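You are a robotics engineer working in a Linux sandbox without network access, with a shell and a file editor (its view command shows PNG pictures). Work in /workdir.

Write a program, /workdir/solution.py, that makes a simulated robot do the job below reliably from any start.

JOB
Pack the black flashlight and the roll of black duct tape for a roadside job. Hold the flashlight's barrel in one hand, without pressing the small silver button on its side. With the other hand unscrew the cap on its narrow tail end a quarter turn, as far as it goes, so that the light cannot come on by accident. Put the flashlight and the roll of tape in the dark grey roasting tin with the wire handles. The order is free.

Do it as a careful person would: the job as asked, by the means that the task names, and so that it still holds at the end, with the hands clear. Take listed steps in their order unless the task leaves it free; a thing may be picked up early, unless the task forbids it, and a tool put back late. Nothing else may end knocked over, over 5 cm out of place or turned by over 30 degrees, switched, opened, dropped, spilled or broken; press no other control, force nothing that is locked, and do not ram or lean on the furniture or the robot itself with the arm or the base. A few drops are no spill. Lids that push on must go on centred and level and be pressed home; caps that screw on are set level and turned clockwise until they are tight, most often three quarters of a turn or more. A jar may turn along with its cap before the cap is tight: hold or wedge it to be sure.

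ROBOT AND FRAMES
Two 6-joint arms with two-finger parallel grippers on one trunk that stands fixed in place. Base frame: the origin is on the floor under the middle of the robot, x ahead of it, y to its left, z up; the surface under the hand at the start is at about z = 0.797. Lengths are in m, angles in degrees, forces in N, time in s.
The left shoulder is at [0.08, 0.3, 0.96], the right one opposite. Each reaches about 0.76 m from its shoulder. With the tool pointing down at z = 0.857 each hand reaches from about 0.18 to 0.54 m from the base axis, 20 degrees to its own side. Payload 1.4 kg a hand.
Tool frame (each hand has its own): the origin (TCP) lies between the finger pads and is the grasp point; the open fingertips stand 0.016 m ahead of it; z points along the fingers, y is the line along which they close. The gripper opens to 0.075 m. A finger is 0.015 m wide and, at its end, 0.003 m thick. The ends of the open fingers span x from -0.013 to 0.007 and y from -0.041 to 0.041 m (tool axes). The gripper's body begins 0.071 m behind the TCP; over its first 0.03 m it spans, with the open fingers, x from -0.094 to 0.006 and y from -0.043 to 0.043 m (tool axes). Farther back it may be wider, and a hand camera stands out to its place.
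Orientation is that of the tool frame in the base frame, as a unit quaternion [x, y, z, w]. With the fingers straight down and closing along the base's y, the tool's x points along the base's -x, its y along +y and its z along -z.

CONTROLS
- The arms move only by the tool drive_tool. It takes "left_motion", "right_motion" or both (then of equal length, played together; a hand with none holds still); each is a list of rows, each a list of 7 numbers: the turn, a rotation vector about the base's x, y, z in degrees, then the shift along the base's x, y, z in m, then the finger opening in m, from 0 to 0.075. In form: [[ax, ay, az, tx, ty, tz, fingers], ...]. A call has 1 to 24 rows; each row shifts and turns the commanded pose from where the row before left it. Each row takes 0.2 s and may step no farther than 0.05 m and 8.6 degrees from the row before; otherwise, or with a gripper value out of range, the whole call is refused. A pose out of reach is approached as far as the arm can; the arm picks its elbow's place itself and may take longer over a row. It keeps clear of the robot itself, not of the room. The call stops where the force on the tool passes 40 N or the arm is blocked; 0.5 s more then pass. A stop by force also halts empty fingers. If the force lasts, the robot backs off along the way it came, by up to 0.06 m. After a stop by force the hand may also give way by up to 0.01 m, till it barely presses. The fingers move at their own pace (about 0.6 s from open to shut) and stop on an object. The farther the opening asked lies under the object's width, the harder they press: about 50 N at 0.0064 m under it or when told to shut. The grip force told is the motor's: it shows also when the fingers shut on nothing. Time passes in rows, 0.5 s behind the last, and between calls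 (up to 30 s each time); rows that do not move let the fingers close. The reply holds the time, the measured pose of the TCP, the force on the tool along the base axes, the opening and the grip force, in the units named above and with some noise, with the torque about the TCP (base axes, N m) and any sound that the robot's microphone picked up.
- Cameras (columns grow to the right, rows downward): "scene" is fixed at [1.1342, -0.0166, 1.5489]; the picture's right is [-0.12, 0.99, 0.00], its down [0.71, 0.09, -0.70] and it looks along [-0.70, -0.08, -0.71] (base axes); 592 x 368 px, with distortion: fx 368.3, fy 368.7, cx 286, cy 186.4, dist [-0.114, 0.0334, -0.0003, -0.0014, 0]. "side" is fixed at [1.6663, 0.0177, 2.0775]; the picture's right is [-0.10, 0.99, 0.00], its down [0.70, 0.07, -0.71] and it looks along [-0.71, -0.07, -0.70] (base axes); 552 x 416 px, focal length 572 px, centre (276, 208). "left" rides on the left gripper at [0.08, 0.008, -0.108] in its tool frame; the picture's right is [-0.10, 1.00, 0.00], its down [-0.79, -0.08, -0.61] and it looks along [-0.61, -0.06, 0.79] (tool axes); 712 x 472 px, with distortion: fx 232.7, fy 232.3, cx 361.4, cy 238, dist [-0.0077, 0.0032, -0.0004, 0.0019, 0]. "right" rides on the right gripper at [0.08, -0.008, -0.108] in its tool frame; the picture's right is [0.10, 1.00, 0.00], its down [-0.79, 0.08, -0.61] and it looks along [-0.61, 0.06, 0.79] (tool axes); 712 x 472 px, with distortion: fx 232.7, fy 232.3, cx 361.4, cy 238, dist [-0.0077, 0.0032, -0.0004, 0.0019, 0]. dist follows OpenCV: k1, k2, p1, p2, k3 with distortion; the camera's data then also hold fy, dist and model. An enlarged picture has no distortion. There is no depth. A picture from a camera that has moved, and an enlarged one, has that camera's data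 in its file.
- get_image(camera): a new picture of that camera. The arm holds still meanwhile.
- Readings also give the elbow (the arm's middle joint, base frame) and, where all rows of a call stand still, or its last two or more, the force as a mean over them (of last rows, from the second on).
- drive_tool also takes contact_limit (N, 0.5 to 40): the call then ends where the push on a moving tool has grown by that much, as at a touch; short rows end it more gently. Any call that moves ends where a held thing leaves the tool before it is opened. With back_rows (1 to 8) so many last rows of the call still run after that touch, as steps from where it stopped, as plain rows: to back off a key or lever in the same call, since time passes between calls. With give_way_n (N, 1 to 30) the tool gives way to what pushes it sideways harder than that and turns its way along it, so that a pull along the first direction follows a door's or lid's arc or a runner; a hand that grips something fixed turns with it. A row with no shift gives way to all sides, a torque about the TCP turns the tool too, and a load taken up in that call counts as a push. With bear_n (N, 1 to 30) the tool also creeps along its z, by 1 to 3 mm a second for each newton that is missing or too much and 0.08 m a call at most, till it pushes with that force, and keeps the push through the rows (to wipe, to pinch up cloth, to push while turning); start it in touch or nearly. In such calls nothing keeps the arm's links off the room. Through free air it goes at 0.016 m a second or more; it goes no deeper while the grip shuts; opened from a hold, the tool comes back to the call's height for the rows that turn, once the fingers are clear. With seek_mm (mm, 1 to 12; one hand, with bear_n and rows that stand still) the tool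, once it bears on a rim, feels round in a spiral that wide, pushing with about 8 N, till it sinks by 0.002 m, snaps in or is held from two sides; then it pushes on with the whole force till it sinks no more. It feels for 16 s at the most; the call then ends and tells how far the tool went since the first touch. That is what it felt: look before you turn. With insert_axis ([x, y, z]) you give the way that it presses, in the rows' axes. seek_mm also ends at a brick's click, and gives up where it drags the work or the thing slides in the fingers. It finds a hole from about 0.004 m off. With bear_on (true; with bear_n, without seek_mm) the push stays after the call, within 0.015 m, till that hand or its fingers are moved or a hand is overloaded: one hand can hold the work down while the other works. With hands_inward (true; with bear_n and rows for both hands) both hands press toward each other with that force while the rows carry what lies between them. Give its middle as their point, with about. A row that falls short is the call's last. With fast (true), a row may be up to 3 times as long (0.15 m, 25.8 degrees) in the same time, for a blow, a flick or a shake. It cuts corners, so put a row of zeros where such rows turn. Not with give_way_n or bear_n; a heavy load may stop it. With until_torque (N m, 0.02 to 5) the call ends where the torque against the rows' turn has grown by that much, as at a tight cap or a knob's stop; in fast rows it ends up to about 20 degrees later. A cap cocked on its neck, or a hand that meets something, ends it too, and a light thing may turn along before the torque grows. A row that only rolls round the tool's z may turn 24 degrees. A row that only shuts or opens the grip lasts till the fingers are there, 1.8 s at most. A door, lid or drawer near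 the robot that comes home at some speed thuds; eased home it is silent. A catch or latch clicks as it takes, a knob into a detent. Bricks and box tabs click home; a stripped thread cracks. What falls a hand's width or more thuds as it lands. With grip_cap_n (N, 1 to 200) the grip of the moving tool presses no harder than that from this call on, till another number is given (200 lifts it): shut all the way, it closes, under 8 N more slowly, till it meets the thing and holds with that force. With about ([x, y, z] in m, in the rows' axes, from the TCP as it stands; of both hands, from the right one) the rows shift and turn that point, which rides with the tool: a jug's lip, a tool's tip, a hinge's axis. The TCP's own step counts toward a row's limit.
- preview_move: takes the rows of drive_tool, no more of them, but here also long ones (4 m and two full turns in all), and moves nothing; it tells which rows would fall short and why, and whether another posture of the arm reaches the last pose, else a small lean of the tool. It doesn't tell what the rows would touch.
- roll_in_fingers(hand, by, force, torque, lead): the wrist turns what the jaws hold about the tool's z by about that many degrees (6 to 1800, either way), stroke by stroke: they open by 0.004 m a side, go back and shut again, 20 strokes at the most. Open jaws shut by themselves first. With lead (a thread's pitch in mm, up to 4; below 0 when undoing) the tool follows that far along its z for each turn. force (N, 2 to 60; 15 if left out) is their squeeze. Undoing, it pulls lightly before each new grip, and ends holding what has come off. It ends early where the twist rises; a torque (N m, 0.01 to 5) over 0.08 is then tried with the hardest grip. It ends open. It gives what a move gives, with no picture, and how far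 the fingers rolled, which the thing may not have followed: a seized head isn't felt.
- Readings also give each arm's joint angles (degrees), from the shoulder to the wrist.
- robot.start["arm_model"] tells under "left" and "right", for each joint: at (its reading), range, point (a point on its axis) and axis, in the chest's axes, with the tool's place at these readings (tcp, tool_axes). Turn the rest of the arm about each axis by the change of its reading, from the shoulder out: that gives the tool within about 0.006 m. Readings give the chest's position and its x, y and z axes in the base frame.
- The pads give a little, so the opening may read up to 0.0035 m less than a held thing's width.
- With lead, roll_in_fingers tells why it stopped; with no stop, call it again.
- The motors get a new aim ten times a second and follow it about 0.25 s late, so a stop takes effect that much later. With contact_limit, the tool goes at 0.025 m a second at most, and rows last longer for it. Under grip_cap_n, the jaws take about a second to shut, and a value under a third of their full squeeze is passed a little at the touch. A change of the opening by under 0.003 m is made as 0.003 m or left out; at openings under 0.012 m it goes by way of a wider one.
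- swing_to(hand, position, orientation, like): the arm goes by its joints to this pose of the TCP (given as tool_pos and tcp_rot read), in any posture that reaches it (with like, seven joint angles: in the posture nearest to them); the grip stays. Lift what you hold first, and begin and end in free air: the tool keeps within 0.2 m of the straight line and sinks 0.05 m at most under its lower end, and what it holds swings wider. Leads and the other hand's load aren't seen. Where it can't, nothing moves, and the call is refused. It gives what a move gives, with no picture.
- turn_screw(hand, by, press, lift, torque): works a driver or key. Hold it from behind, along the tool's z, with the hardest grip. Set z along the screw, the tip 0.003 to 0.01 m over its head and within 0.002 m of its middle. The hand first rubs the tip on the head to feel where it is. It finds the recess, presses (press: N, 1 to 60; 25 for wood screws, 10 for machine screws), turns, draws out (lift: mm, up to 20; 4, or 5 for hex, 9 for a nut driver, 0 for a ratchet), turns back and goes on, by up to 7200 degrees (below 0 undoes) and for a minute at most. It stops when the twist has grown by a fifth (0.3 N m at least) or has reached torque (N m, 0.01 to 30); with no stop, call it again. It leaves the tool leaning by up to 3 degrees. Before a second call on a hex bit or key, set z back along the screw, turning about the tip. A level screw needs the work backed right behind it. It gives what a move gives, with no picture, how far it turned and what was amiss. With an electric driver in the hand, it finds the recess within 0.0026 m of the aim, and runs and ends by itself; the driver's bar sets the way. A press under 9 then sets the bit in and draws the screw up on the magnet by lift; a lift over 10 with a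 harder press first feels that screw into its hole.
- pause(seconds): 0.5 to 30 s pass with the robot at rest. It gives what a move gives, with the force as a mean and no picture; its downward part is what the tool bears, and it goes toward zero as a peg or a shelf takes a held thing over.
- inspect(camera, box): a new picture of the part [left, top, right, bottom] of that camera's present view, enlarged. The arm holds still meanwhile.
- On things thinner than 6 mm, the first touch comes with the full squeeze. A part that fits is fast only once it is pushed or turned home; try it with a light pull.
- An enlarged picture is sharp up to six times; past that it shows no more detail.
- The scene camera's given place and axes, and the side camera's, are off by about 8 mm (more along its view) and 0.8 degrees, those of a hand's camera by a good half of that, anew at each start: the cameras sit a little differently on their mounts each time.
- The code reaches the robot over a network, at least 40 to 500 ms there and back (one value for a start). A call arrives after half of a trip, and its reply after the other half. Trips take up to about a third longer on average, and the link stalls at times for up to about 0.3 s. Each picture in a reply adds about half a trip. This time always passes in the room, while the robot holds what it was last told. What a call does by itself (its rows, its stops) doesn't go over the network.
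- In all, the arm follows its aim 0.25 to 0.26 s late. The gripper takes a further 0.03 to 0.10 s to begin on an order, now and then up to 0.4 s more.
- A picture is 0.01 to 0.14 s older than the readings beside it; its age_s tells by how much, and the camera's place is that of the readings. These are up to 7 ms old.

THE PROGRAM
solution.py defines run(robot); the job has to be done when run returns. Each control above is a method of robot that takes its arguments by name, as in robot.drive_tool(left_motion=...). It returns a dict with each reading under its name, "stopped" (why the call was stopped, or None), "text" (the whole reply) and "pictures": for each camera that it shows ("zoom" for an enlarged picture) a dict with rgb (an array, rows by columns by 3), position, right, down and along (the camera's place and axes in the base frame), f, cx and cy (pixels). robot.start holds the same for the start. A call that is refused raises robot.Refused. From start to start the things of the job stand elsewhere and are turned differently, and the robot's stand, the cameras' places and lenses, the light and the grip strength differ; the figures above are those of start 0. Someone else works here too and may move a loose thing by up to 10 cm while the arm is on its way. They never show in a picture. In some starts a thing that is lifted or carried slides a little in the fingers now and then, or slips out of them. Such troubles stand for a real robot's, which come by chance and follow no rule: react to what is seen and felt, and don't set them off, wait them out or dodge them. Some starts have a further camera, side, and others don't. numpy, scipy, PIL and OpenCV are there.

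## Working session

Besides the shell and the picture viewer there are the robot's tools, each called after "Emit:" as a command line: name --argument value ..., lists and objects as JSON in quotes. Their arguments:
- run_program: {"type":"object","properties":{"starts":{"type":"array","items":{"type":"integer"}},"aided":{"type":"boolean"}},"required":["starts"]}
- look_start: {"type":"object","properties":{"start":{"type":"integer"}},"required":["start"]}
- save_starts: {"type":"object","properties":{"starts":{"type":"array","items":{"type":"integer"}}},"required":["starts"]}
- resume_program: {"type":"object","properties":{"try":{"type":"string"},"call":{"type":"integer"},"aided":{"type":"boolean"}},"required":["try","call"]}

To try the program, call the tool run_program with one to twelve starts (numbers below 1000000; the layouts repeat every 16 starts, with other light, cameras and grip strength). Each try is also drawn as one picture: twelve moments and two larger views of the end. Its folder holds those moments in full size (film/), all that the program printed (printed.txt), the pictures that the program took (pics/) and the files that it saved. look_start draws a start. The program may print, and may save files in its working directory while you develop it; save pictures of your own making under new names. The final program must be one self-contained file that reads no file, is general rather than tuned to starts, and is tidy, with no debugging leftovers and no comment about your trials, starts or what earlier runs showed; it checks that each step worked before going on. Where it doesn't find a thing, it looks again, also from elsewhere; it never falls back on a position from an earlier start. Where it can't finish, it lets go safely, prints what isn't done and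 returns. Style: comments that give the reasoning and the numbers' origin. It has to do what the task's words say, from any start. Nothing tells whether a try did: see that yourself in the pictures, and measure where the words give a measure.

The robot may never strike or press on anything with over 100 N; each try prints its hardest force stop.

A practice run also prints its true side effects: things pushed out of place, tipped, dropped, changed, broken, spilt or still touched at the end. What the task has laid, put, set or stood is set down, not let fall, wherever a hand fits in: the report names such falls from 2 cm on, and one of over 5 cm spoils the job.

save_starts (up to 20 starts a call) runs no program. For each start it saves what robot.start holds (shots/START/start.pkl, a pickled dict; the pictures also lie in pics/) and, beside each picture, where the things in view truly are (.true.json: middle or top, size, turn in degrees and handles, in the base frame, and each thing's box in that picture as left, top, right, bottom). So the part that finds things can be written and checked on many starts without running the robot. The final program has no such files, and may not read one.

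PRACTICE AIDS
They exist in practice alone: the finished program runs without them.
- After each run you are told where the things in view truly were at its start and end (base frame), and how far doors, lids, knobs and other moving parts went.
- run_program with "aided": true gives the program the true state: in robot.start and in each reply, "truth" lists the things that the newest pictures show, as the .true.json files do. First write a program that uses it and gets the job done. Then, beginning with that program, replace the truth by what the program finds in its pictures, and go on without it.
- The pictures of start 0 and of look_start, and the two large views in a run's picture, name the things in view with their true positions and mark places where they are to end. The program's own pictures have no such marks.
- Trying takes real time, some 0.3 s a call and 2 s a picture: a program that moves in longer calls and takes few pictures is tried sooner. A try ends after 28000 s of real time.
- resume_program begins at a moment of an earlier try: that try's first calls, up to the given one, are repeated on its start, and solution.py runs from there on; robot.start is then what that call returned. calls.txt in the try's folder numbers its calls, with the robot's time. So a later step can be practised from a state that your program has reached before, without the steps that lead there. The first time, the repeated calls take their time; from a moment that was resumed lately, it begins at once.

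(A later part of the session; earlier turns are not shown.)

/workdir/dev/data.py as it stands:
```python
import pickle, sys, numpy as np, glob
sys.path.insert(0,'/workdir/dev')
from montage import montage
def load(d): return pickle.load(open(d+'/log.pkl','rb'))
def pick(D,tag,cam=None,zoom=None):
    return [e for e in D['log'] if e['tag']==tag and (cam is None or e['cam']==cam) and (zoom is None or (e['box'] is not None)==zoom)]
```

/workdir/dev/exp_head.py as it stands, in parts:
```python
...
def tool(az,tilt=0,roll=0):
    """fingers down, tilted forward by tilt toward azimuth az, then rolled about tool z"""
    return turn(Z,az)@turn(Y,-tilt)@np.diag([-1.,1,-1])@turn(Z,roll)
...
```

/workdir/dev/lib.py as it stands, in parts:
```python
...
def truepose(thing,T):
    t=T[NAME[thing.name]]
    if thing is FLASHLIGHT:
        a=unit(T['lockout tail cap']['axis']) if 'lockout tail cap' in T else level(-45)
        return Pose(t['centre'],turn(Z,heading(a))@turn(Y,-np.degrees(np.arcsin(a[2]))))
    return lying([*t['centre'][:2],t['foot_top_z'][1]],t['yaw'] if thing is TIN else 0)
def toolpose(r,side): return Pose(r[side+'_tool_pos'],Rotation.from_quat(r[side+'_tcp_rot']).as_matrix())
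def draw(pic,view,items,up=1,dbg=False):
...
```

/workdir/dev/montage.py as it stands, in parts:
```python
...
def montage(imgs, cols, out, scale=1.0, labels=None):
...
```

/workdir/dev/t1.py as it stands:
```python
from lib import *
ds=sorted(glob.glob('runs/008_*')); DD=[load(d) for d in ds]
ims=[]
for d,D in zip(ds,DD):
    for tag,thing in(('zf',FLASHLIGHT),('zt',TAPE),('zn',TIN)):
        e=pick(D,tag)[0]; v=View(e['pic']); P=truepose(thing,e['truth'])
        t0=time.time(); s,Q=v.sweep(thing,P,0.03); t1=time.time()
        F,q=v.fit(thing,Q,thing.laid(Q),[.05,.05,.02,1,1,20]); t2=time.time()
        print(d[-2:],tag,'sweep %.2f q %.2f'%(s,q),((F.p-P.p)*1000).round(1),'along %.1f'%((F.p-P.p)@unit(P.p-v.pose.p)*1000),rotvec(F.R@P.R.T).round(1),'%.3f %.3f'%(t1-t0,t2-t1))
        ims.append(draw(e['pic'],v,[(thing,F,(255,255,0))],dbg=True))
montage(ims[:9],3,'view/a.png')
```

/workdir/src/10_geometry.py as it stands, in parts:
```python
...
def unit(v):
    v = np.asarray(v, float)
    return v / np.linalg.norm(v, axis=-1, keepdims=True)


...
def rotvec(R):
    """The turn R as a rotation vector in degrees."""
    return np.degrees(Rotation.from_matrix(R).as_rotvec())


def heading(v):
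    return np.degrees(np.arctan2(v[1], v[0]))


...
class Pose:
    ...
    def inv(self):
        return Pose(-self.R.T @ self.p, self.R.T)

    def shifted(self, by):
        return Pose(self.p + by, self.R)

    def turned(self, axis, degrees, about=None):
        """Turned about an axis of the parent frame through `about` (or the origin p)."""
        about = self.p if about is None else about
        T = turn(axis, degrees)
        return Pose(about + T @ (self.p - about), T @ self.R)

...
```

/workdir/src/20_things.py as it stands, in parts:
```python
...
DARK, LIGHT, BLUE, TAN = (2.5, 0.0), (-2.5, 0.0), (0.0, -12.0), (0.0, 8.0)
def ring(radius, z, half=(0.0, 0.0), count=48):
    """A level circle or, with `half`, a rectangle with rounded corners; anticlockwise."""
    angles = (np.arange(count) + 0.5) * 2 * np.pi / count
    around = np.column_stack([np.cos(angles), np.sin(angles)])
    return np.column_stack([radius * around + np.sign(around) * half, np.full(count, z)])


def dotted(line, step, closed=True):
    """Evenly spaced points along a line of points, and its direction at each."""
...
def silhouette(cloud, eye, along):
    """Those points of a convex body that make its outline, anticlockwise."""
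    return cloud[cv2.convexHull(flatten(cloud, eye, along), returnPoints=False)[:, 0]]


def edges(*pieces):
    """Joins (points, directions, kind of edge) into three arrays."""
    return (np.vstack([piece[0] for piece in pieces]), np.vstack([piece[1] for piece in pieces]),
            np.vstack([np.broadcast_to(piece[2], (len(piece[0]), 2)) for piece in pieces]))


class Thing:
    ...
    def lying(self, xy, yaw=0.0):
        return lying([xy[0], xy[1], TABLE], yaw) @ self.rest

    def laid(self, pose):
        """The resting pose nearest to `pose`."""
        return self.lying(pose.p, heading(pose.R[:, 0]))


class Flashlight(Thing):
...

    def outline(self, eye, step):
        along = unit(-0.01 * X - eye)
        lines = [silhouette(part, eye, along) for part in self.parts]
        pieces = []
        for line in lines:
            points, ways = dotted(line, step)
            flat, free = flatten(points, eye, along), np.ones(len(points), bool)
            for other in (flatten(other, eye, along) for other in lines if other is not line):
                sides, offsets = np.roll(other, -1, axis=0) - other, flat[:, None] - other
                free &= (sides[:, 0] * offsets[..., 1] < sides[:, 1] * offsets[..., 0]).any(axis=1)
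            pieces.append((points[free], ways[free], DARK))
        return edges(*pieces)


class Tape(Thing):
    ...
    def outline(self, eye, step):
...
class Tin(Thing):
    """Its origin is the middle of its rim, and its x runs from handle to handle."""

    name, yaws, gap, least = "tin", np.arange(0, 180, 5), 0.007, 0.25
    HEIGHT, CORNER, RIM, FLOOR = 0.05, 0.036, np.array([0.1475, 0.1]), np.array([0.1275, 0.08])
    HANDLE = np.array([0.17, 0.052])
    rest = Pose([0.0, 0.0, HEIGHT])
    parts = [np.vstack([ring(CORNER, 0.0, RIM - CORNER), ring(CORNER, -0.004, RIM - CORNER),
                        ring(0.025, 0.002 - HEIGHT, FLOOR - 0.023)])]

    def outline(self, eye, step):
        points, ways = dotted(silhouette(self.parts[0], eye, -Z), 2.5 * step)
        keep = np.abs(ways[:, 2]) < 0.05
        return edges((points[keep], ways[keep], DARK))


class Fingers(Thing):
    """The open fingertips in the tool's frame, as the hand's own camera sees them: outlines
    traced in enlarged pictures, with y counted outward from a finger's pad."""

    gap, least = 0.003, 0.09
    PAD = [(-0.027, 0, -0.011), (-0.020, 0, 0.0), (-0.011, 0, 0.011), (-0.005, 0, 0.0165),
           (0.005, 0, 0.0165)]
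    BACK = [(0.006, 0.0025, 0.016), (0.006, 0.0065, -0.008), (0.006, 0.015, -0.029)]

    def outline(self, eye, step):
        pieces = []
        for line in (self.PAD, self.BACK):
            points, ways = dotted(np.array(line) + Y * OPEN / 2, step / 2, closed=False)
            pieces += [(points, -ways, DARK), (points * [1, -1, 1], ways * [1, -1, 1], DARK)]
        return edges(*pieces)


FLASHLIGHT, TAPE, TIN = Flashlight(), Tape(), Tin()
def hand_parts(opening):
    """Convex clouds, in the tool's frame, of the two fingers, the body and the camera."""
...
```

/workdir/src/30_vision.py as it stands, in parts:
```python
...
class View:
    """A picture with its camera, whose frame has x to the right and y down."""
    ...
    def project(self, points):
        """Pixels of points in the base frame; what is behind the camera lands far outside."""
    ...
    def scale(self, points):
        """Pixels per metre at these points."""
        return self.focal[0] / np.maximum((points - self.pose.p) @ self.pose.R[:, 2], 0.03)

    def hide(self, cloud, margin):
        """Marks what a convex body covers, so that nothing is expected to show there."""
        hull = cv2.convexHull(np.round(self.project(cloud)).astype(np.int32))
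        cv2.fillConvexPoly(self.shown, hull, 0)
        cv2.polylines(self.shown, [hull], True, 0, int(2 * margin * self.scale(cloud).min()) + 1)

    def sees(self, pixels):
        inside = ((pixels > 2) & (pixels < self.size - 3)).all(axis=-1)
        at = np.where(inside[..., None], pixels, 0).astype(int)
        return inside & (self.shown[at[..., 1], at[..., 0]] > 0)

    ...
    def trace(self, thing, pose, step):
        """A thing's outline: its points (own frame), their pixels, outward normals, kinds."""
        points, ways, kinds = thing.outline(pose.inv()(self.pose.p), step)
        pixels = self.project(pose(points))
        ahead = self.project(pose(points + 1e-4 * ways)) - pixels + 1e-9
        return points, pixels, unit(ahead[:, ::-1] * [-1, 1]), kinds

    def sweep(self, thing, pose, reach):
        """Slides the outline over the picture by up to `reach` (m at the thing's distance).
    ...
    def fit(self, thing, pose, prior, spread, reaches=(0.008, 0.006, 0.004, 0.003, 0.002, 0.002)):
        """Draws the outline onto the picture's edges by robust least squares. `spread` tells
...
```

View /workdir/view/a.png

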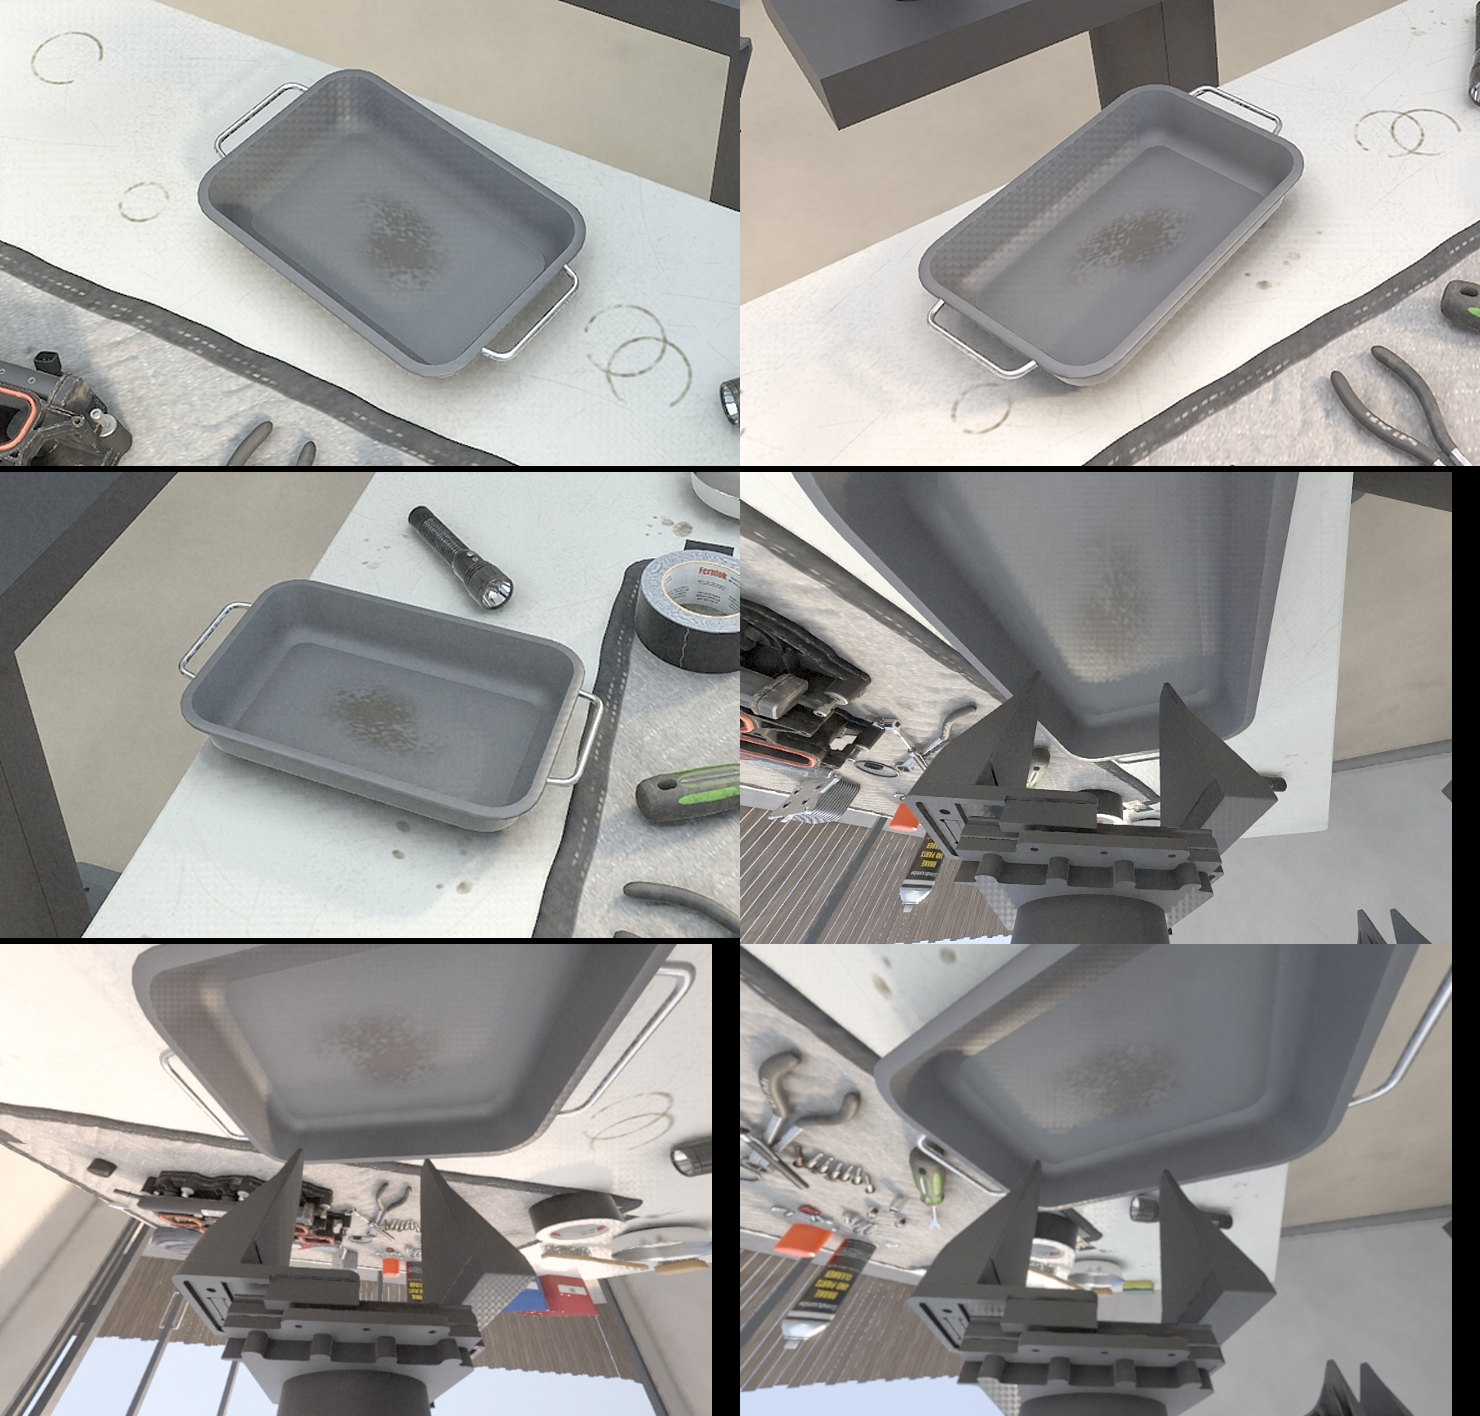

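```bash
cd /workdir; python3 - <<'E'
f='/workdir/src/20_things.py'; s=open(f).read()
old=s[s.index("    def outline(self, eye, step):\n        points, ways = dotted(silhouette(self.parts[0], eye, -Z)"):s.index("class Fingers")]
new='''    def outline(self, eye, step):
        if step > 0.005:        # from afar it is just a dark patch
            return edges((*dotted(silhouette(self.parts[0], eye, -Z), 2.5 * step), DARK))
        # The foot fades into its shadow. The rim is darker than the table, and faintly
        # lighter than the walls, whose outside shows where the eye is over 22 degrees out.
        rim, ways = dotted(ring(self.CORNER, 0.0, self.RIM - self.CORNER), 2 * step)
        lean = ((eye - rim) * np.cross(ways, Z)).sum(axis=1) / eye[2]
        far, near = lean < 0.45, lean > 0.65
        pieces = [(rim[far], ways[far], DARK), (rim[near], ways[near], 2 * np.array(LIGHT))]
        lip, ways = dotted(ring(self.CORNER - self.LIP, 0.0, self.RIM - self.CORNER), 4 * step)
        return edges(*pieces, (lip, ways, 2 * np.array(DARK)))


'''
s=s.replace(old,new).replace("    HANDLE = np.array([0.17, 0.052])","    LIP, HANDLE = 0.0085, np.array([0.17, 0.052])")
open(f,'w').write(s)
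E
cat > dev/t3.py <<'E'
from lib import *
FING=Fingers()
def calib(pic,tool):
    v=View(pic); s,Q=v.sweep(FING,tool,0.015)
    F,q=v.fit(FING,Q,tool,[.006,.006,.006,.6,.6,.6],(0.004,0.003,0.002,0.0015,0.001,0.001))
    return F.inv()@v.pose,tool.inv()@F,s,q,v,F
if __name__=='__main__':
  ds=sorted(glob.glob('runs/008_*')); DD=[load(d) for d in ds]; ims=[]
  for d,D in zip(ds,DD):
    for side in('left','right'):
        e=pick(D,'fingers',side)[0]; m,off,s,q,v,F=calib(e['pic'],toolpose(e['read'],side))
        print(d[-2:],side,'%.2f %.2f'%(s,q),(m.p*1000).round(1),rotvec(off.R).round(2),end=' | ')
        ims.append(draw(e['pic'],v,[(FING,F,(255,255,0))],dbg=True))
        for e in ([pick(D,'fl_high')[0]]+pick(D,'fl_low') if side=='left' else pick(D,'mid')):
            m,off,s,q,v,F=calib(e['pic'],toolpose(e['read'],side)); print('%.2f'%q,(m.p*1000).round(1),end=' ')
        print()
  montage(ims[:4],2,'view/a.png')
  for side in('left','right'):
    A=[]
    for f in sorted(glob.glob('shots/*/start.pkl')):
        s=pickle.load(open(f,'rb')); m,off,sc,q,v,F=calib(s['pictures'][side],toolpose(s,side)); A.append(np.r_[m.p*1000,rotvec(off.R),q])
    A=np.array(A); g=A[:,-1]>0.6; print(side,g.sum(),A[g].mean(0),A[g].std(0))
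E
python3 dev/t1.py | grep zn; python3 dev/t3.py
```

```text
16 zn sweep 0.66 q 0.75 [-13.6   7.2  -1.8] along 5.0 [ 1.   0.7 -0.6] 0.002 0.009
17 zn sweep 0.70 q 0.67 [-1.1  3.9 -5.2] along 4.0 [-0.2  0.6 -0.5] 0.002 0.009
19 zn sweep 0.67 q 0.81 [-0.6 -7.9  4.4] along 1.8 [-0.4 -0.3  0.2] 0.002 0.009
20 zn sweep 0.54 q 0.61 [ 6.5 -5.4 -0.2] along -5.5 [ 0.8 -0.2 -0.3] 0.002 0.009
25 zn sweep 0.65 q 0.80 [15.6 19.9 14.9] along -28.8 [-0.8 -1.6  2. ] 0.002 0.009
28 zn sweep 0.61 q 0.73 [-16.2  -4.1 -21.6] along 27.3 [ 1.8  2.7 -1. ] 0.002 0.009
29 zn sweep 0.68 q 0.96 [-0.8 -1.2  4. ] along -1.8 [-0.1 -0.1  0.2] 0.002 0.009
30 zn sweep 0.67 q 0.90 [15.4 -7.8  8.1] along -14.6 [-0.1 -0.4  0.3] 0.002 0.009
16 left 0.77 1.00 [  80.5    5.  -101.4] [0.05 0.13 0.01] | 0.94 [  80.5    5.6 -101.1] 1.00 [  80.4    5.4 -101. ] 1.00 [  80.6    5.2 -101. ] 
16 right 0.81 0.99 [  75.5   -7.5 -106.5] [-0.24  0.32  0.26] | 0.87 [  75.3   -7.3 -106.8] 
17 left 0.75 0.99 [  74.7    3.4 -108. ] [ 0.07  0.14 -0.01] | 0.91 [  74.2    3.6 -108. ] 0.98 [  74.5    3.4 -107.7] 0.99 [  74.6    3.4 -107.7] 
17 right 0.77 0.97 [  79.1    0.4 -108.4] [-0.07  0.2   0.01] | 0.95 [  79.     0.4 -107.9] 
19 left 0.81 1.00 [  87.4    8.7 -106.9] [ 0.09  0.2  -0.03] | 0.92 [  87.     9.  -106.9] 1.00 [  87.     8.8 -106.7] 1.00 [  87.2    8.8 -106.7] 
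19 right 0.80 0.99 [  77.8   -9.7 -108.6] [-0.16  0.22  0.13] | 0.90 [  77.3   -9.4 -108.3] 
20 left 0.66 0.99 [ 76.4   0.5 -99.2] [ 0.18 -0.03 -0.13] | 0.77 [ 76.5   0.7 -98.9] 0.89 [ 76.5   0.6 -98.8] 0.93 [ 76.7   0.6 -98.8] 
20 right 0.81 0.99 [  78.5   -8.9 -106.2] [ 0.15  0.27 -0.09] | 0.87 [  78.3   -9.  -105.9] 
25 left 0.66 1.00 [  70.7    9.4 -102.3] [ 0.15  0.24 -0.14] | 0.96 [  70.6    9.7 -102. ] 1.00 [  70.4    9.8 -101.9] 1.00 [  70.6    9.8 -102. ] 
25 right 0.79 0.98 [  80.5   -6.4 -108. ] [ 0.21  0.28 -0.12] | 0.76 [  80.1   -6.5 -107.7] 
28 left 0.80 1.00 [  78.6    5.  -105.2] [ 0.09  0.13 -0.05] | 0.92 [  78.3    5.4 -104.9] 1.00 [  78.1    5.3 -104.9] 1.00 [  78.4    5.2 -105. ] 
28 right 0.71 0.99 [  75.1   -7.4 -101.8] [-0.33  0.2   0.27] | 0.35 [  72.5   -2.1 -106.7] 
29 left 0.79 0.99 [  82.6    7.3 -104.2] [-0.18  0.14  0.11] | 0.94 [  82.3    7.7 -103.7] 1.00 [  82.3    7.2 -103.7] 1.00 [  82.5    7.2 -103.8] 
29 right 0.75 0.98 [  85.9   -4.7 -113.8] [-0.19  0.35  0.19] | 0.97 [  85.5   -4.7 -113.6] 
30 left 0.78 1.00 [  76.6    5.2 -103.7] [ 0.15  0.07 -0.11] | 0.85 [  76.2    5.2 -103.6] 1.00 [  76.4    5.3 -103.4] 1.00 [  76.5    5.2 -103.5] 
30 right 0.78 0.99 [  83.1   -8.8 -101.8] [ 0.13  0.05 -0.11] | 0.69 [  90.1  -12.8 -113. ] 
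left 36 [  79.585     8.501  -106.2398    0.0584    0.1201   -0.0166    0.9535] [4.4169 3.1014 4.3299 0.1785 0.1433 0.1105 0.0452]
right 36 [  79.9898   -7.9108 -106.4498    0.1574    0.0994   -0.0608    0.9907] [4.1677 2.9005 4.4324 0.2006 0.1219 0.1267 0.0131]
```

View /workdir/view/a.png

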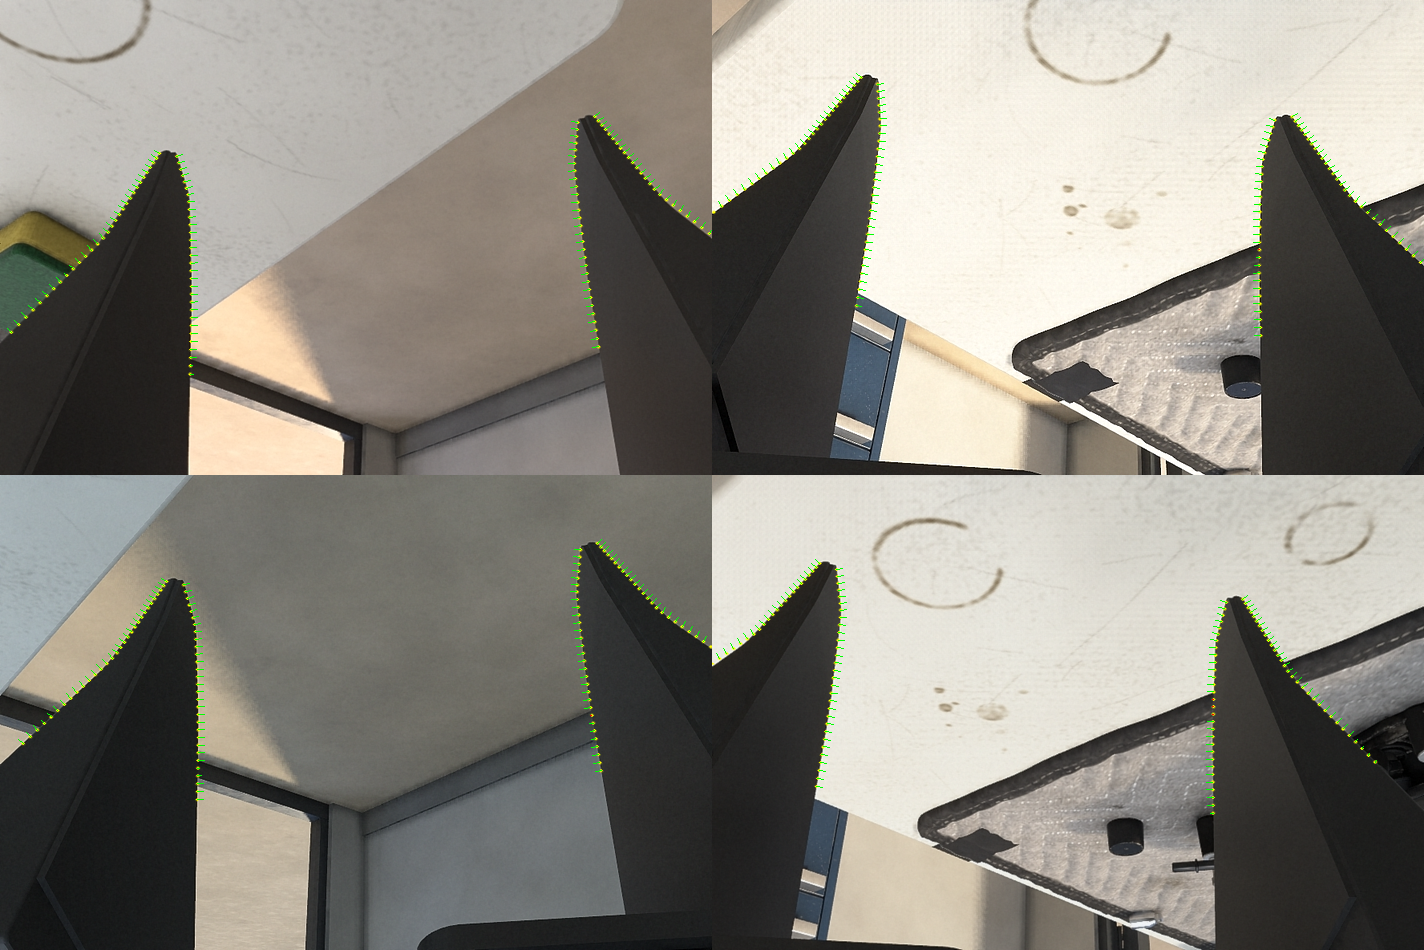

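```bash
cd /workdir; cat >> src/30_vision.py <<'E'


def search(view, thing, seeds, reach, spread, tries=5):
    """Sweeps from each seed, fits the best few of different results and gives the best
    pose with its quality, from 0 to 1."""
    swept = sorted((view.sweep(thing, seed, reach) for seed in seeds), key=lambda found: -found[0])
    fits, taken = [(0.0, 0.0, None)], []
    for score, pose in swept:
        if len(taken) == tries or score < 0.6 * swept[0][0]:
            break
        if all(np.abs(view.project(pose(thing.parts[0])) - other).max()
               > 0.012 * view.scale(pose.p) for other in taken):
            taken.append(view.project(pose(thing.parts[0])))
            pose, quality = view.fit(thing, pose, thing.laid(pose), spread)
            fits.append((quality + score, quality, pose))
    _, quality, pose = max(fits, key=lambda fit: fit[0])
    return pose, quality
E
cat > dev/t4.py <<'E'
from t3 import *
ds=sorted(glob.glob('runs/008_*')); DD=[load(d) for d in ds]; ims=[]
rng=np.random.default_rng(0)
for d,D in zip(ds,DD):
    M={side:calib(pick(D,'fingers',side)[0]['pic'],toolpose(pick(D,'fingers',side)[0]['read'],side))[0] for side in('left','right')}
    for e in D['log']:
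        thing={'fl':FLASHLIGHT,'tape':TAPE,'tin':TIN}.get(e['tag'].split('_')[0])
        if not thing: continue
        side=e['cam']; T=toolpose(e['read'],side); v=View(e['pic'],T@M[side])
        for part in hand_parts(e['read'][side+'_gripper_width']): v.hide(T(part),0.003)
        P=truepose(thing,e['truth']); G=thing.lying(P.p[:2]+rng.normal(0,0.012,2),heading(P.R[:,0])+rng.normal(0,2))
        ray=unit(G.p-v.pose.p)
        t0=time.time()
        seeds=[G.turned(Z,a).shifted(ray*k) for a in((0,) if thing is TAPE else(-10,-5,0,5,10)) for k in(-.04,-.02,0,.02,.04)]
        F,q=search(v,thing,seeds,0.045,[.05,.05,.015,3,3,20])
        v.fit(thing,F,thing.laid(F),[.05,.05,.015,3,3,20],(0.002,))
        print(d[-2:],'%-9s'%e['tag'],'Z' if e['box'] else ' ','q %.2f'%q,((F.p-P.p)*1000).round(1),rotvec(F.R@P.R.T).round(1),'%.2f'%(time.time()-t0))
        ims.append((e['tag'],draw(e['pic'],v,[(thing,F,(255,255,0))],dbg=True)))
pickle.dump(ims,open('/tmp/ims.pkl','wb'))
montage([i for t,i in ims[:7]]+[i for t,i in ims[-2:]],3,'view/a.png',0.85)
E
python3 dev/t4.py
```

```text
Traceback (most recent call last):
  File "/workdir/dev/t4.py", line 16, in <module>
    v.fit(thing,F,thing.laid(F),[.05,.05,.015,3,3,20],(0.002,))
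                  ~~~~~~~~~~^^^
  File "/workdir/src/20_things.py", line 60, in laid
    return self.lying(pose.p, heading(pose.R[:, 0]))
                      ^^^^^^
AttributeError: 'NoneType' object has no attribute 'p'
```

View /workdir/view/a.png

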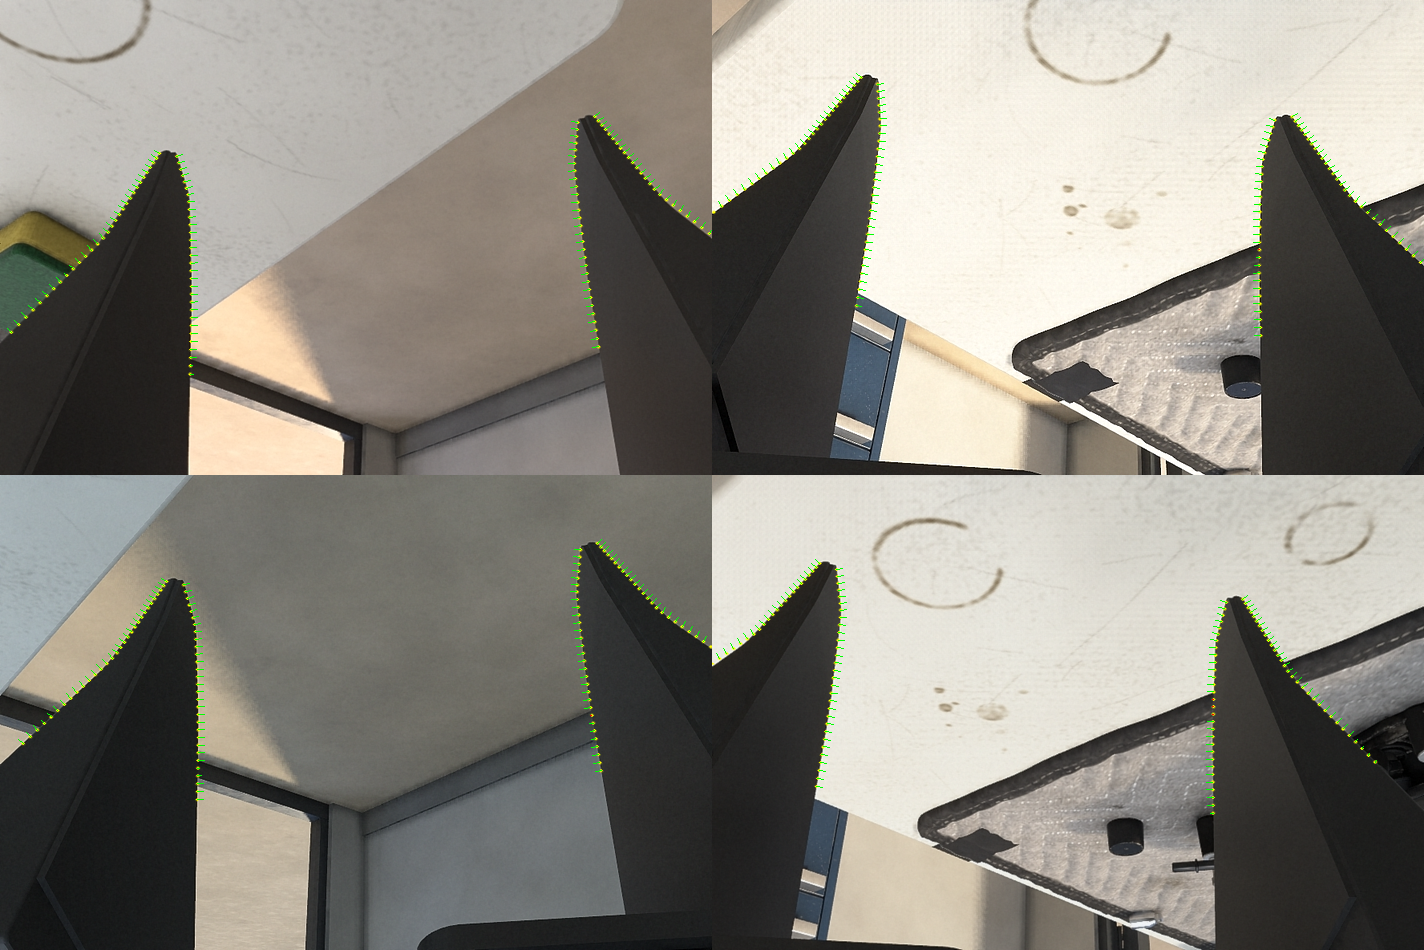

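```bash
cd /workdir; sed -i "s/for part in hand_parts(e\['read'\]\[side+'_gripper_width'\]):/for part in hand_parts(e['read'][side+'_gripper_width'])[:3]:/" dev/t4.py; python3 dev/t4.py
```

```text
16 fl_high     q 0.84 [ 6.1 -6.3 -4.4] [-3.8 -3.3 -2.6] 0.13
16 fl_low      q 0.79 [ 3.5 -7.5 -3.9] [-3.3 -3.4 -2.6] 0.12
16 fl_low    Z q 0.86 [ 3.6 -7.3 -2.3] [-2.  -3.4 -2.5] 0.14
16 tape_high   q 0.93 [ 8.1  0.8 13.8] [ 1.7 -4.  -0.3] 0.03
16 tape_low    q 0.99 [ 3.5 -1.3 11.7] [ 1.6 -3.7 -1.8] 0.04
16 tin_high    q 0.66 [ 5.   4.8 -0.5] [ 1.3 -0.3  0.3] 0.07
16 tin_low     q 0.85 [ 3.9  9.3 -5.5] [ 2.1 -0.9  0.6] 0.07
17 fl_high     q 0.87 [-2.5  9.3 -9.4] [-1.3 -1.  -2. ] 0.12
17 fl_low      q 0.85 [-0.9  6.5 -7.9] [-0.5 -0.2 -2. ] 0.12
17 fl_low    Z q 0.94 [ 3.8  1.9 -9. ] [ 1.6  1.5 -1.9] 0.15
17 tape_high   q 0.98 [  1.    7.6 -18. ] [ 2.2  2.1 -2.3] 0.03
17 tape_low    q 0.40 [  5.  -32.   37.5] [ 0.6 -1.8 -8.6] 0.05
17 tin_high    q 0.91 [ 1.5 -2.1 -4.7] [-1.6  1.2 -0.5] 0.07
17 tin_low     q 0.70 [-5.9  1.1  0.7] [-4.2  0.6 -3.8] 0.08
19 fl_high     q 0.81 [ 3.7 -8.2 -2.5] [-3.8 -4.5  1.8] 0.12
19 fl_low      q 0.82 [ 1.9 -6.9 -3.1] [-4.7 -3.9  1.8] 0.13
19 fl_low    Z q 0.85 [ 1.6 -6.  -1.4] [-4.4 -3.3  1.7] 0.15
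19 tape_high   q 0.91 [ 3.4 -7.8 15.9] [-3.6 -2.8  0.6] 0.03
19 tape_low    q 0.88 [ 0.4 -7.2 12.8] [-3.2 -2.9 -6.5] 0.04
19 tin_high    q 0.85 [ 1.3  0.1 -3.3] [0.  0.5 1.1] 0.07
19 tin_low     q 0.91 [ 0.2  3.2 -2.8] [0.3 0.1 0.9] 0.07
20 fl_high     q 0.89 [-10.6   5.8 -11.6] [-1.7 -2.   4.4] 0.12
20 fl_low      q 0.85 [-6.9  6.4 -9.8] [ 0.3 -0.4  4.3] 0.13
20 fl_low    Z q 0.88 [ -6.6   6.  -16.7] [5.2 6.4 3.9] 0.19
20 tape_high   q 0.89 [ -5.5   4.6 -23. ] [-2.6  4.6  4.7] 0.04
20 tape_low    q 0.97 [  0.2   0.8 -19.7] [-3.3  4.7 -0. ] 0.06
20 tin_high    q 0.71 [-0.9  2.8  2.6] [ 2.2 -3.2 -1.3] 0.08
20 tin_low     q 0.68 [ 1.6  8.1 -3.5] [ 1.9 -1.6 -1.8] 0.09
25 fl_high     q 0.83 [ 5.3 -6.3 -2.1] [-4.8 -4.8  2. ] 0.13
25 fl_low      q 0.78 [ 2.2 -6.1 -1.2] [-4.6 -3.4  2.2] 0.14
25 fl_low    Z q 0.86 [ 4.3 -7.6 -0.5] [-3.8 -2.7  2.1] 0.17
25 tape_high   q 0.85 [ 7.9  0.2 19.4] [-1.6 -4.2  5.8] 0.03
25 tape_low    q 0.97 [10.6 -4.1 32.5] [-2.1 -6.2 -4.3] 0.05
25 tin_high    q 0.83 [-7.   0.8 -4.5] [-1.3  1.   0.5] 0.07
25 tin_low     q 0.69 [ 9.8  2.8 -5.5] [-1.5  3.3  0.6] 0.08
28 fl_high     q 0.86 [ 3.8 -5.  -4.8] [-3.7 -3.8 -1.1] 0.13
28 fl_low      q 0.80 [ 2.  -4.4 -4.4] [-3.9 -3.6 -1.2] 0.14
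28 fl_low    Z q 0.86 [ 2.3 -4.  -1.7] [-3.  -3.8 -1.1] 0.17
28 tape_high   q 0.89 [ 3.9 -5.5 11. ] [-0.9 -3.   1.7] 0.03
28 tape_low    q 0.93 [ 1.8 -3.3  9.2] [-0.6 -2.8  6.1] 0.05
28 tin_high    q 0.80 [-5.3 14.2  6.5] [ 2.5 -1.8 -0.9] 0.07
28 tin_low     q 0.67 [ 3.  10.3  0.2] [ 4.1  0.3 -1.8] 0.09
29 fl_high     q 0.90 [-2.7 -3.  -7. ] [-3.3 -2.8  2. ] 0.13
29 fl_low      q 0.84 [-2.1 -1.9 -5.8] [-2.5 -2.9  2. ] 0.13
29 fl_low    Z q 0.87 [-2.3 -1.2 -3.7] [-1.4 -2.5  1.9] 0.17
29 tape_high   q 0.93 [ 1.9 -0.6 -0.9] [-2.7 -0.1 -1. ] 0.03
29 tape_low    q 0.99 [2.9 1.7 1.5] [-2.7 -0.   0.8] 0.04
29 tin_high    q 0.54 [ 5.2 10.6 -3.8] [-3.   1.1  0.2] 0.07
29 tin_low     q 0.73 [  1.1 -10.3   6.8] [-0.5  2.3  0.1] 0.07
30 fl_high     q 0.83 [ 6.  -8.1 -1.1] [-4.2 -4.7 -0.5] 0.12
30 fl_low      q 0.88 [ 3.  -6.9 -2. ] [-4.4 -5.6 -0.4] 0.13
30 fl_low    Z q 0.86 [ 2.8 -6.2 -0.2] [-3.7 -4.8 -0.4] 0.15
30 tape_high   q 0.90 [ 7.5 -2.4 19.3] [-1.1 -4.5 -2.6] 0.03
30 tape_low    q 0.97 [ 3.6 -0.2 16.7] [-1.  -4.5  1. ] 0.06
30 tin_high    q 0.71 [ 2.5  3.8 -0.9] [ 0.3 -0.7  0.2] 0.07
30 tin_low     q 0.66 [ 5.  14.  -8.1] [ 0.7 -0.4  0.1] 0.07
```

View /workdir/view/a.png

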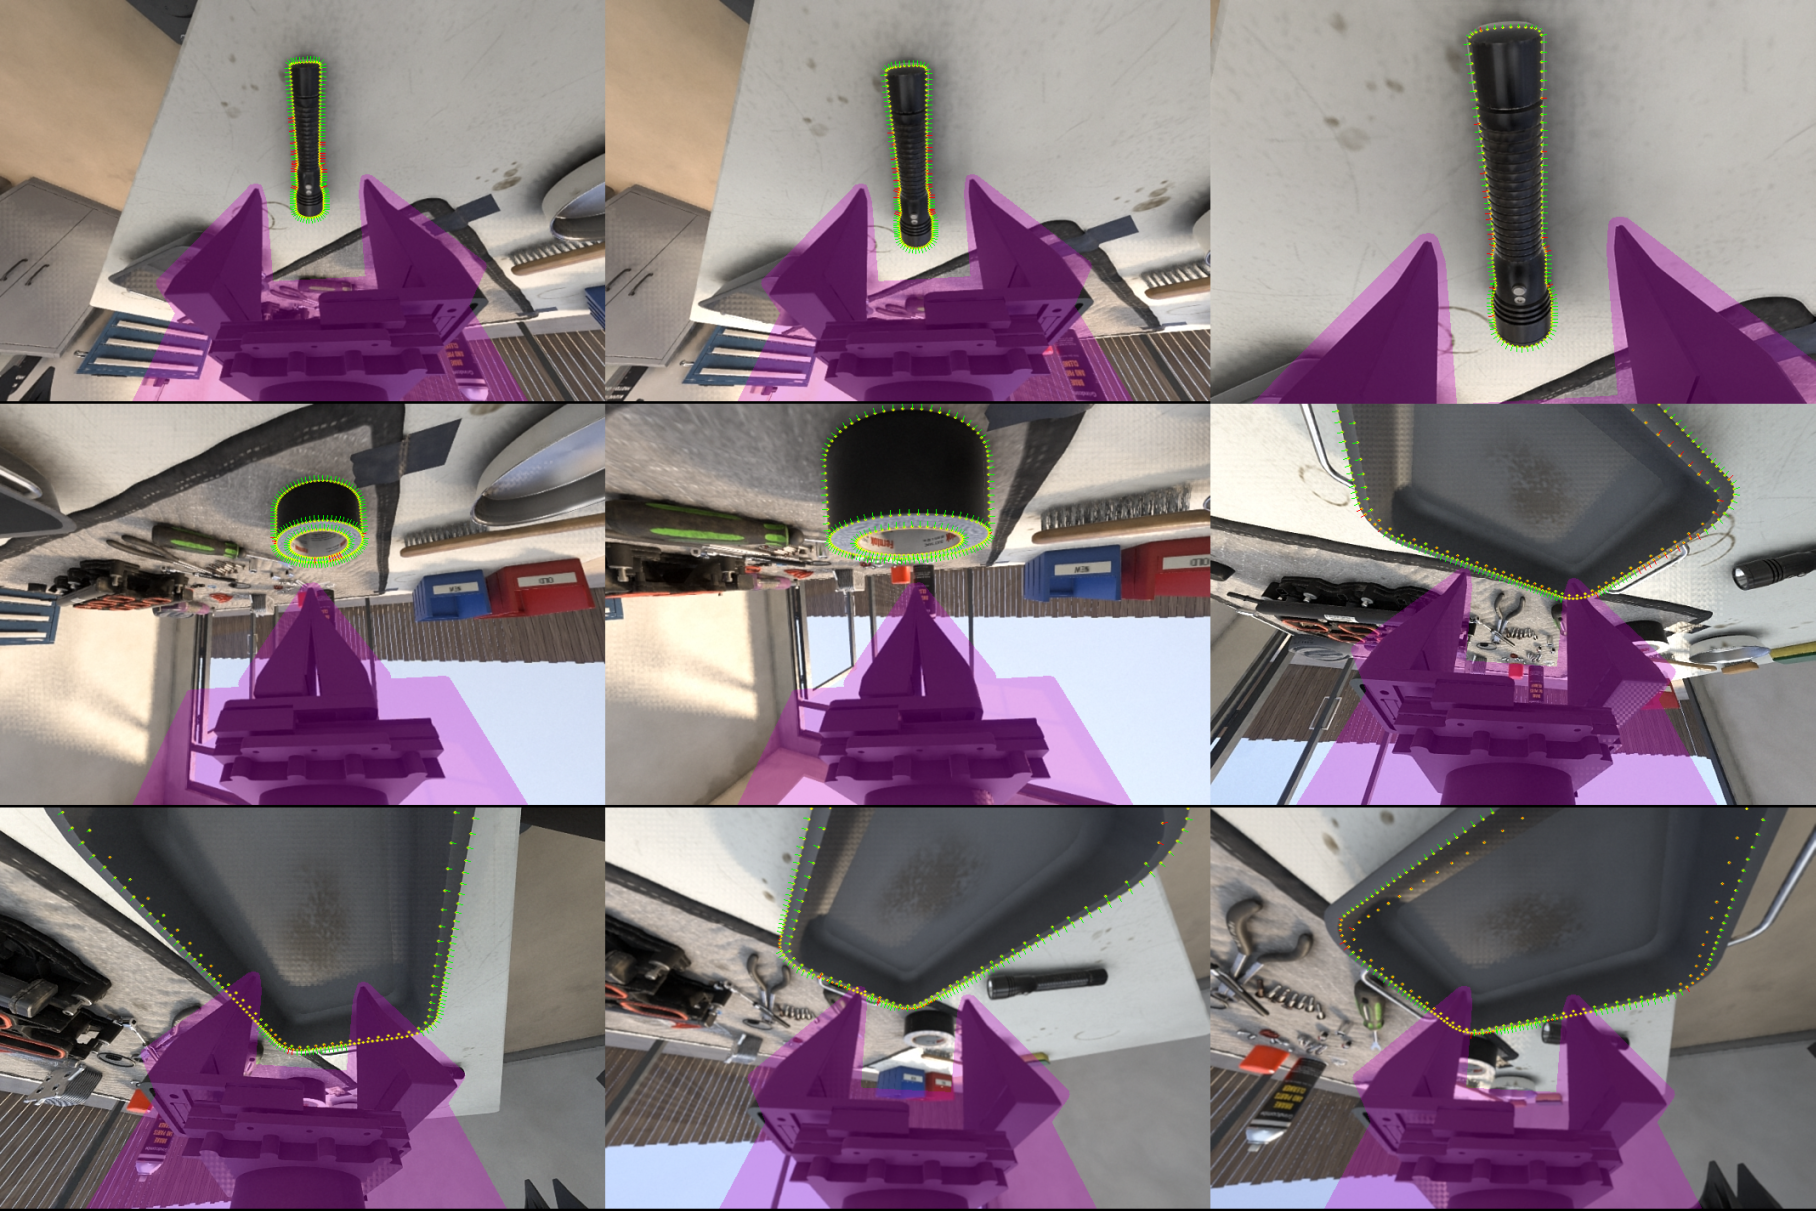

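```bash
cd /workdir; python3 - <<'E'
f='/workdir/src/20_things.py'; s=open(f).read()
old=s[s.index("        pieces = [(rim[far], ways[far], DARK)"):s.index("class Fingers")]
new='''        lip = rim - self.LIP * np.cross(ways, Z)
        return edges((rim[far], ways[far], DARK), (rim[near], ways[near], 2 * np.array(LIGHT)),
                     (lip[near], ways[near], 2 * np.array(DARK)))


'''
open(f,'w').write(s.replace(old,new))
E
cat > dev/t5.py <<'E'
from t3 import *
ds=sorted(glob.glob('runs/008_*')); DD=[load(d) for d in ds]
res={'zf':[],'fl_low':[]}
for d,D in zip(ds,DD):
    M=calib(pick(D,'fingers','left')[0]['pic'],toolpose(pick(D,'fingers','left')[0]['read'],'left'))[0]
    for e in (pick(D,'zf')[0],pick(D,'fl_low',zoom=True)[0]):
        hand=e['cam']=='left'; v=View(e['pic'],toolpose(e['read'],'left')@M if hand else None); P=truepose(FLASHLIGHT,e['truth'])
        sp=[.05,.05,.015,3,3,20] if hand else [.05,.05,.02,.5,.5,20]
        F,q=search(v,FLASHLIGHT,[FLASHLIGHT.laid(P).turned(Z,a) for a in(-5,0,5)],0.03,sp)
        v.fit(FLASHLIGHT,F,FLASHLIGHT.laid(F),sp,(0.002,)); px,n,found,tr,on=v.debug
        pts,px2,_,_=v.trace(FLASHLIGHT,F,0.003); pts=pts[v.sees(px2)]
        if len(pts)!=len(px): continue
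        res[e['tag']]+=[(p[0],np.hypot(p[1],p[2]),f/v.scale(F(p))*1000) for p,f,t in zip(pts,found,tr) if t>.5]
for k in res:
    A=np.array(res[k]); print(k)
    for a,b in zip(np.r_[-.09,-.0869,np.arange(-.082,.066,.006),.0679],np.r_[-.0869,np.arange(-.082,.066,.006),.0679,.07]):
        m=(A[:,0]>=a)&(A[:,0]<b)
        if m.sum(): print('%.3f r%.1f %+.2f'%(a,np.median(A[m,1])*1000,np.median(A[m,2])),end=' | ')
    print()
e=pick(DD[2],'zf')[0]; e2=pick(DD[2],'fl_low',zoom=True)[0]
g=lambda im:(255*(im/255.)**0.6).astype(np.uint8)
ims=pickle.load(open('/tmp/ims.pkl','rb'))
montage([cv2.resize(g(e['pic']['rgb'][110:240,150:470]),None,fx=3,fy=3,interpolation=cv2.INTER_CUBIC),cv2.resize(g(np.rot90(e2['pic']['rgb'][:,280:480])),None,fx=2,fy=2,interpolation=cv2.INTER_CUBIC),ims[11][1]],2,'view/a.png')
E
python3 dev/t5.py; python3 dev/t4.py | grep tin; python3 dev/t1.py | grep zn; python3 dev/t5.py >/dev/null
```

```text
zf
-0.090 r12.4 +0.21 | -0.087 r12.5 -0.23 | -0.082 r12.5 -0.36 | -0.076 r12.5 -0.43 | -0.070 r12.5 -0.63 | -0.064 r12.5 -0.45 | -0.058 r12.4 -0.45 | -0.052 r12.4 -0.37 | -0.046 r12.4 -0.40 | -0.040 r12.4 -0.30 | -0.034 r12.4 -0.38 | -0.028 r12.4 -0.31 | -0.022 r12.4 -0.34 | -0.016 r12.4 -0.31 | -0.010 r12.4 -0.41 | -0.004 r12.3 -0.26 | 0.002 r13.1 -1.03 | 0.008 r14.3 -0.82 | 0.014 r14.4 -0.62 | 0.020 r14.4 -0.48 | 0.026 r14.4 -0.31 | 0.032 r15.4 +0.57 | 0.038 r16.8 +0.46 | 0.044 r18.0 -0.11 | 0.050 r18.1 -0.20 | 0.056 r18.2 -0.30 | 0.062 r18.3 -0.10 | 0.068 r18.3 +0.19 | 
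fl_low
-0.090 r11.4 +0.08 | -0.087 r12.5 +0.19 | -0.082 r12.5 +0.18 | -0.076 r12.5 +0.06 | -0.070 r12.5 -0.08 | -0.064 r12.5 -0.07 | -0.058 r12.4 -0.20 | -0.052 r12.4 -0.24 | -0.046 r12.4 -0.33 | -0.040 r12.4 -0.44 | -0.034 r12.4 -0.26 | -0.028 r12.4 -0.40 | -0.022 r12.4 -0.51 | -0.016 r12.4 -0.45 | -0.010 r12.4 -0.93 | -0.004 r12.3 -0.46 | 0.002 r13.6 -0.60 | 0.008 r14.3 -0.84 | 0.014 r14.4 -0.21 | 0.020 r14.4 -0.21 | 0.026 r14.4 -0.37 | 0.032 r15.5 -0.67 | 0.038 r16.8 +0.74 | 0.044 r18.0 +0.63 | 0.050 r18.1 -0.10 | 0.056 r18.2 -0.04 | 0.062 r18.3 -0.05 | 0.068 r18.3 +0.05 | 
16 tin_high    q 0.80 [ 5.2  3.1 -2.3] [ 1.6 -1.   0.8] 0.07
16 tin_low     q 0.98 [ 3.6  9.5 -5.6] [ 2.1 -1.1  0.6] 0.07
17 tin_high    q 0.93 [ 1.6 -2.7 -5. ] [-1.4  1.3 -0.6] 0.07
17 tin_low     q 0.79 [ 0.5 -2.3 -6.4] [-1.8  3.  -0.2] 0.08
19 tin_high    q 0.76 [ 1.3 -4.8 -5.2] [2.3 0.7 1. ] 0.07
19 tin_low     q 0.91 [-2.7 12.6 -8.4] [0.2 0.1 0.9] 0.08
20 tin_high    q 0.70 [5.3 9.8 2. ] [ 0.1 -3.2 -1. ] 0.07
20 tin_low     q 0.83 [ 1.6  8.1 -3.5] [ 1.9 -1.6 -1.7] 0.09
25 tin_high    q 0.93 [  4.4   6.8 -12.1] [-0.9  1.1  0.5] 0.07
25 tin_low     q 0.80 [ 8.4  1.8 -8.2] [0.3 3.2 0.2] 0.08
28 tin_high    q 0.92 [ 5.7 12.5 -0.6] [ 3.1 -1.9 -0.9] 0.07
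28 tin_low     q 0.80 [ 3.1 10.   0. ] [ 4.3  0.2 -1.6] 0.09
29 tin_high    q 0.74 [12.2  5.  -4.7] [-0.7  1.   0.1] 0.08
29 tin_low     q 0.83 [-0.2  0.8 -7. ] [ 1.2  3.3 -0.1] 0.08
30 tin_high    q 0.88 [ 5.6  2.7 -8. ] [ 0.7 -0.8 -0.1] 0.08
30 tin_low     q 0.84 [ 1.9  4.4 -3.3] [0.  1.1 0.1] 0.08
16 zn sweep 0.66 q 0.83 [-12.9   7.9  -0.8] along 3.6 [ 0.8  0.6 -0.6] 0.002 0.008
17 zn sweep 0.70 q 0.98 [-3.8  4.1 -5.2] along 5.6 [-0.5 -1.  -0.2] 0.002 0.009
19 zn sweep 0.67 q 0.77 [ 2.3 -5.1  8.3] along -3.7 [ 0.2 -0.  -0.1] 0.002 0.008
20 zn sweep 0.54 q 0.58 [15.8 -7.1  7.7] along -17.7 [-0.4  0.2  0.5] 0.002 0.008
25 zn sweep 0.65 q 0.65 [12.5 17.  12.7] along -24.1 [-0.6 -1.4  1.7] 0.002 0.009
28 zn sweep 0.61 q 0.85 [-30.2  -5.7 -27.6] along 40.9 [ 0.7 -0.1 -0.1] 0.002 0.008
29 zn sweep 0.68 q 0.95 [ 0.  -1.1  4.9] along -3.1 [-0.2 -0.2  0.2] 0.002 0.010
30 zn sweep 0.67 q 0.91 [ 4.3  8.6 -8.6] along 10.8 [ 1.5 -1.2 -0.4] 0.002 0.009
```

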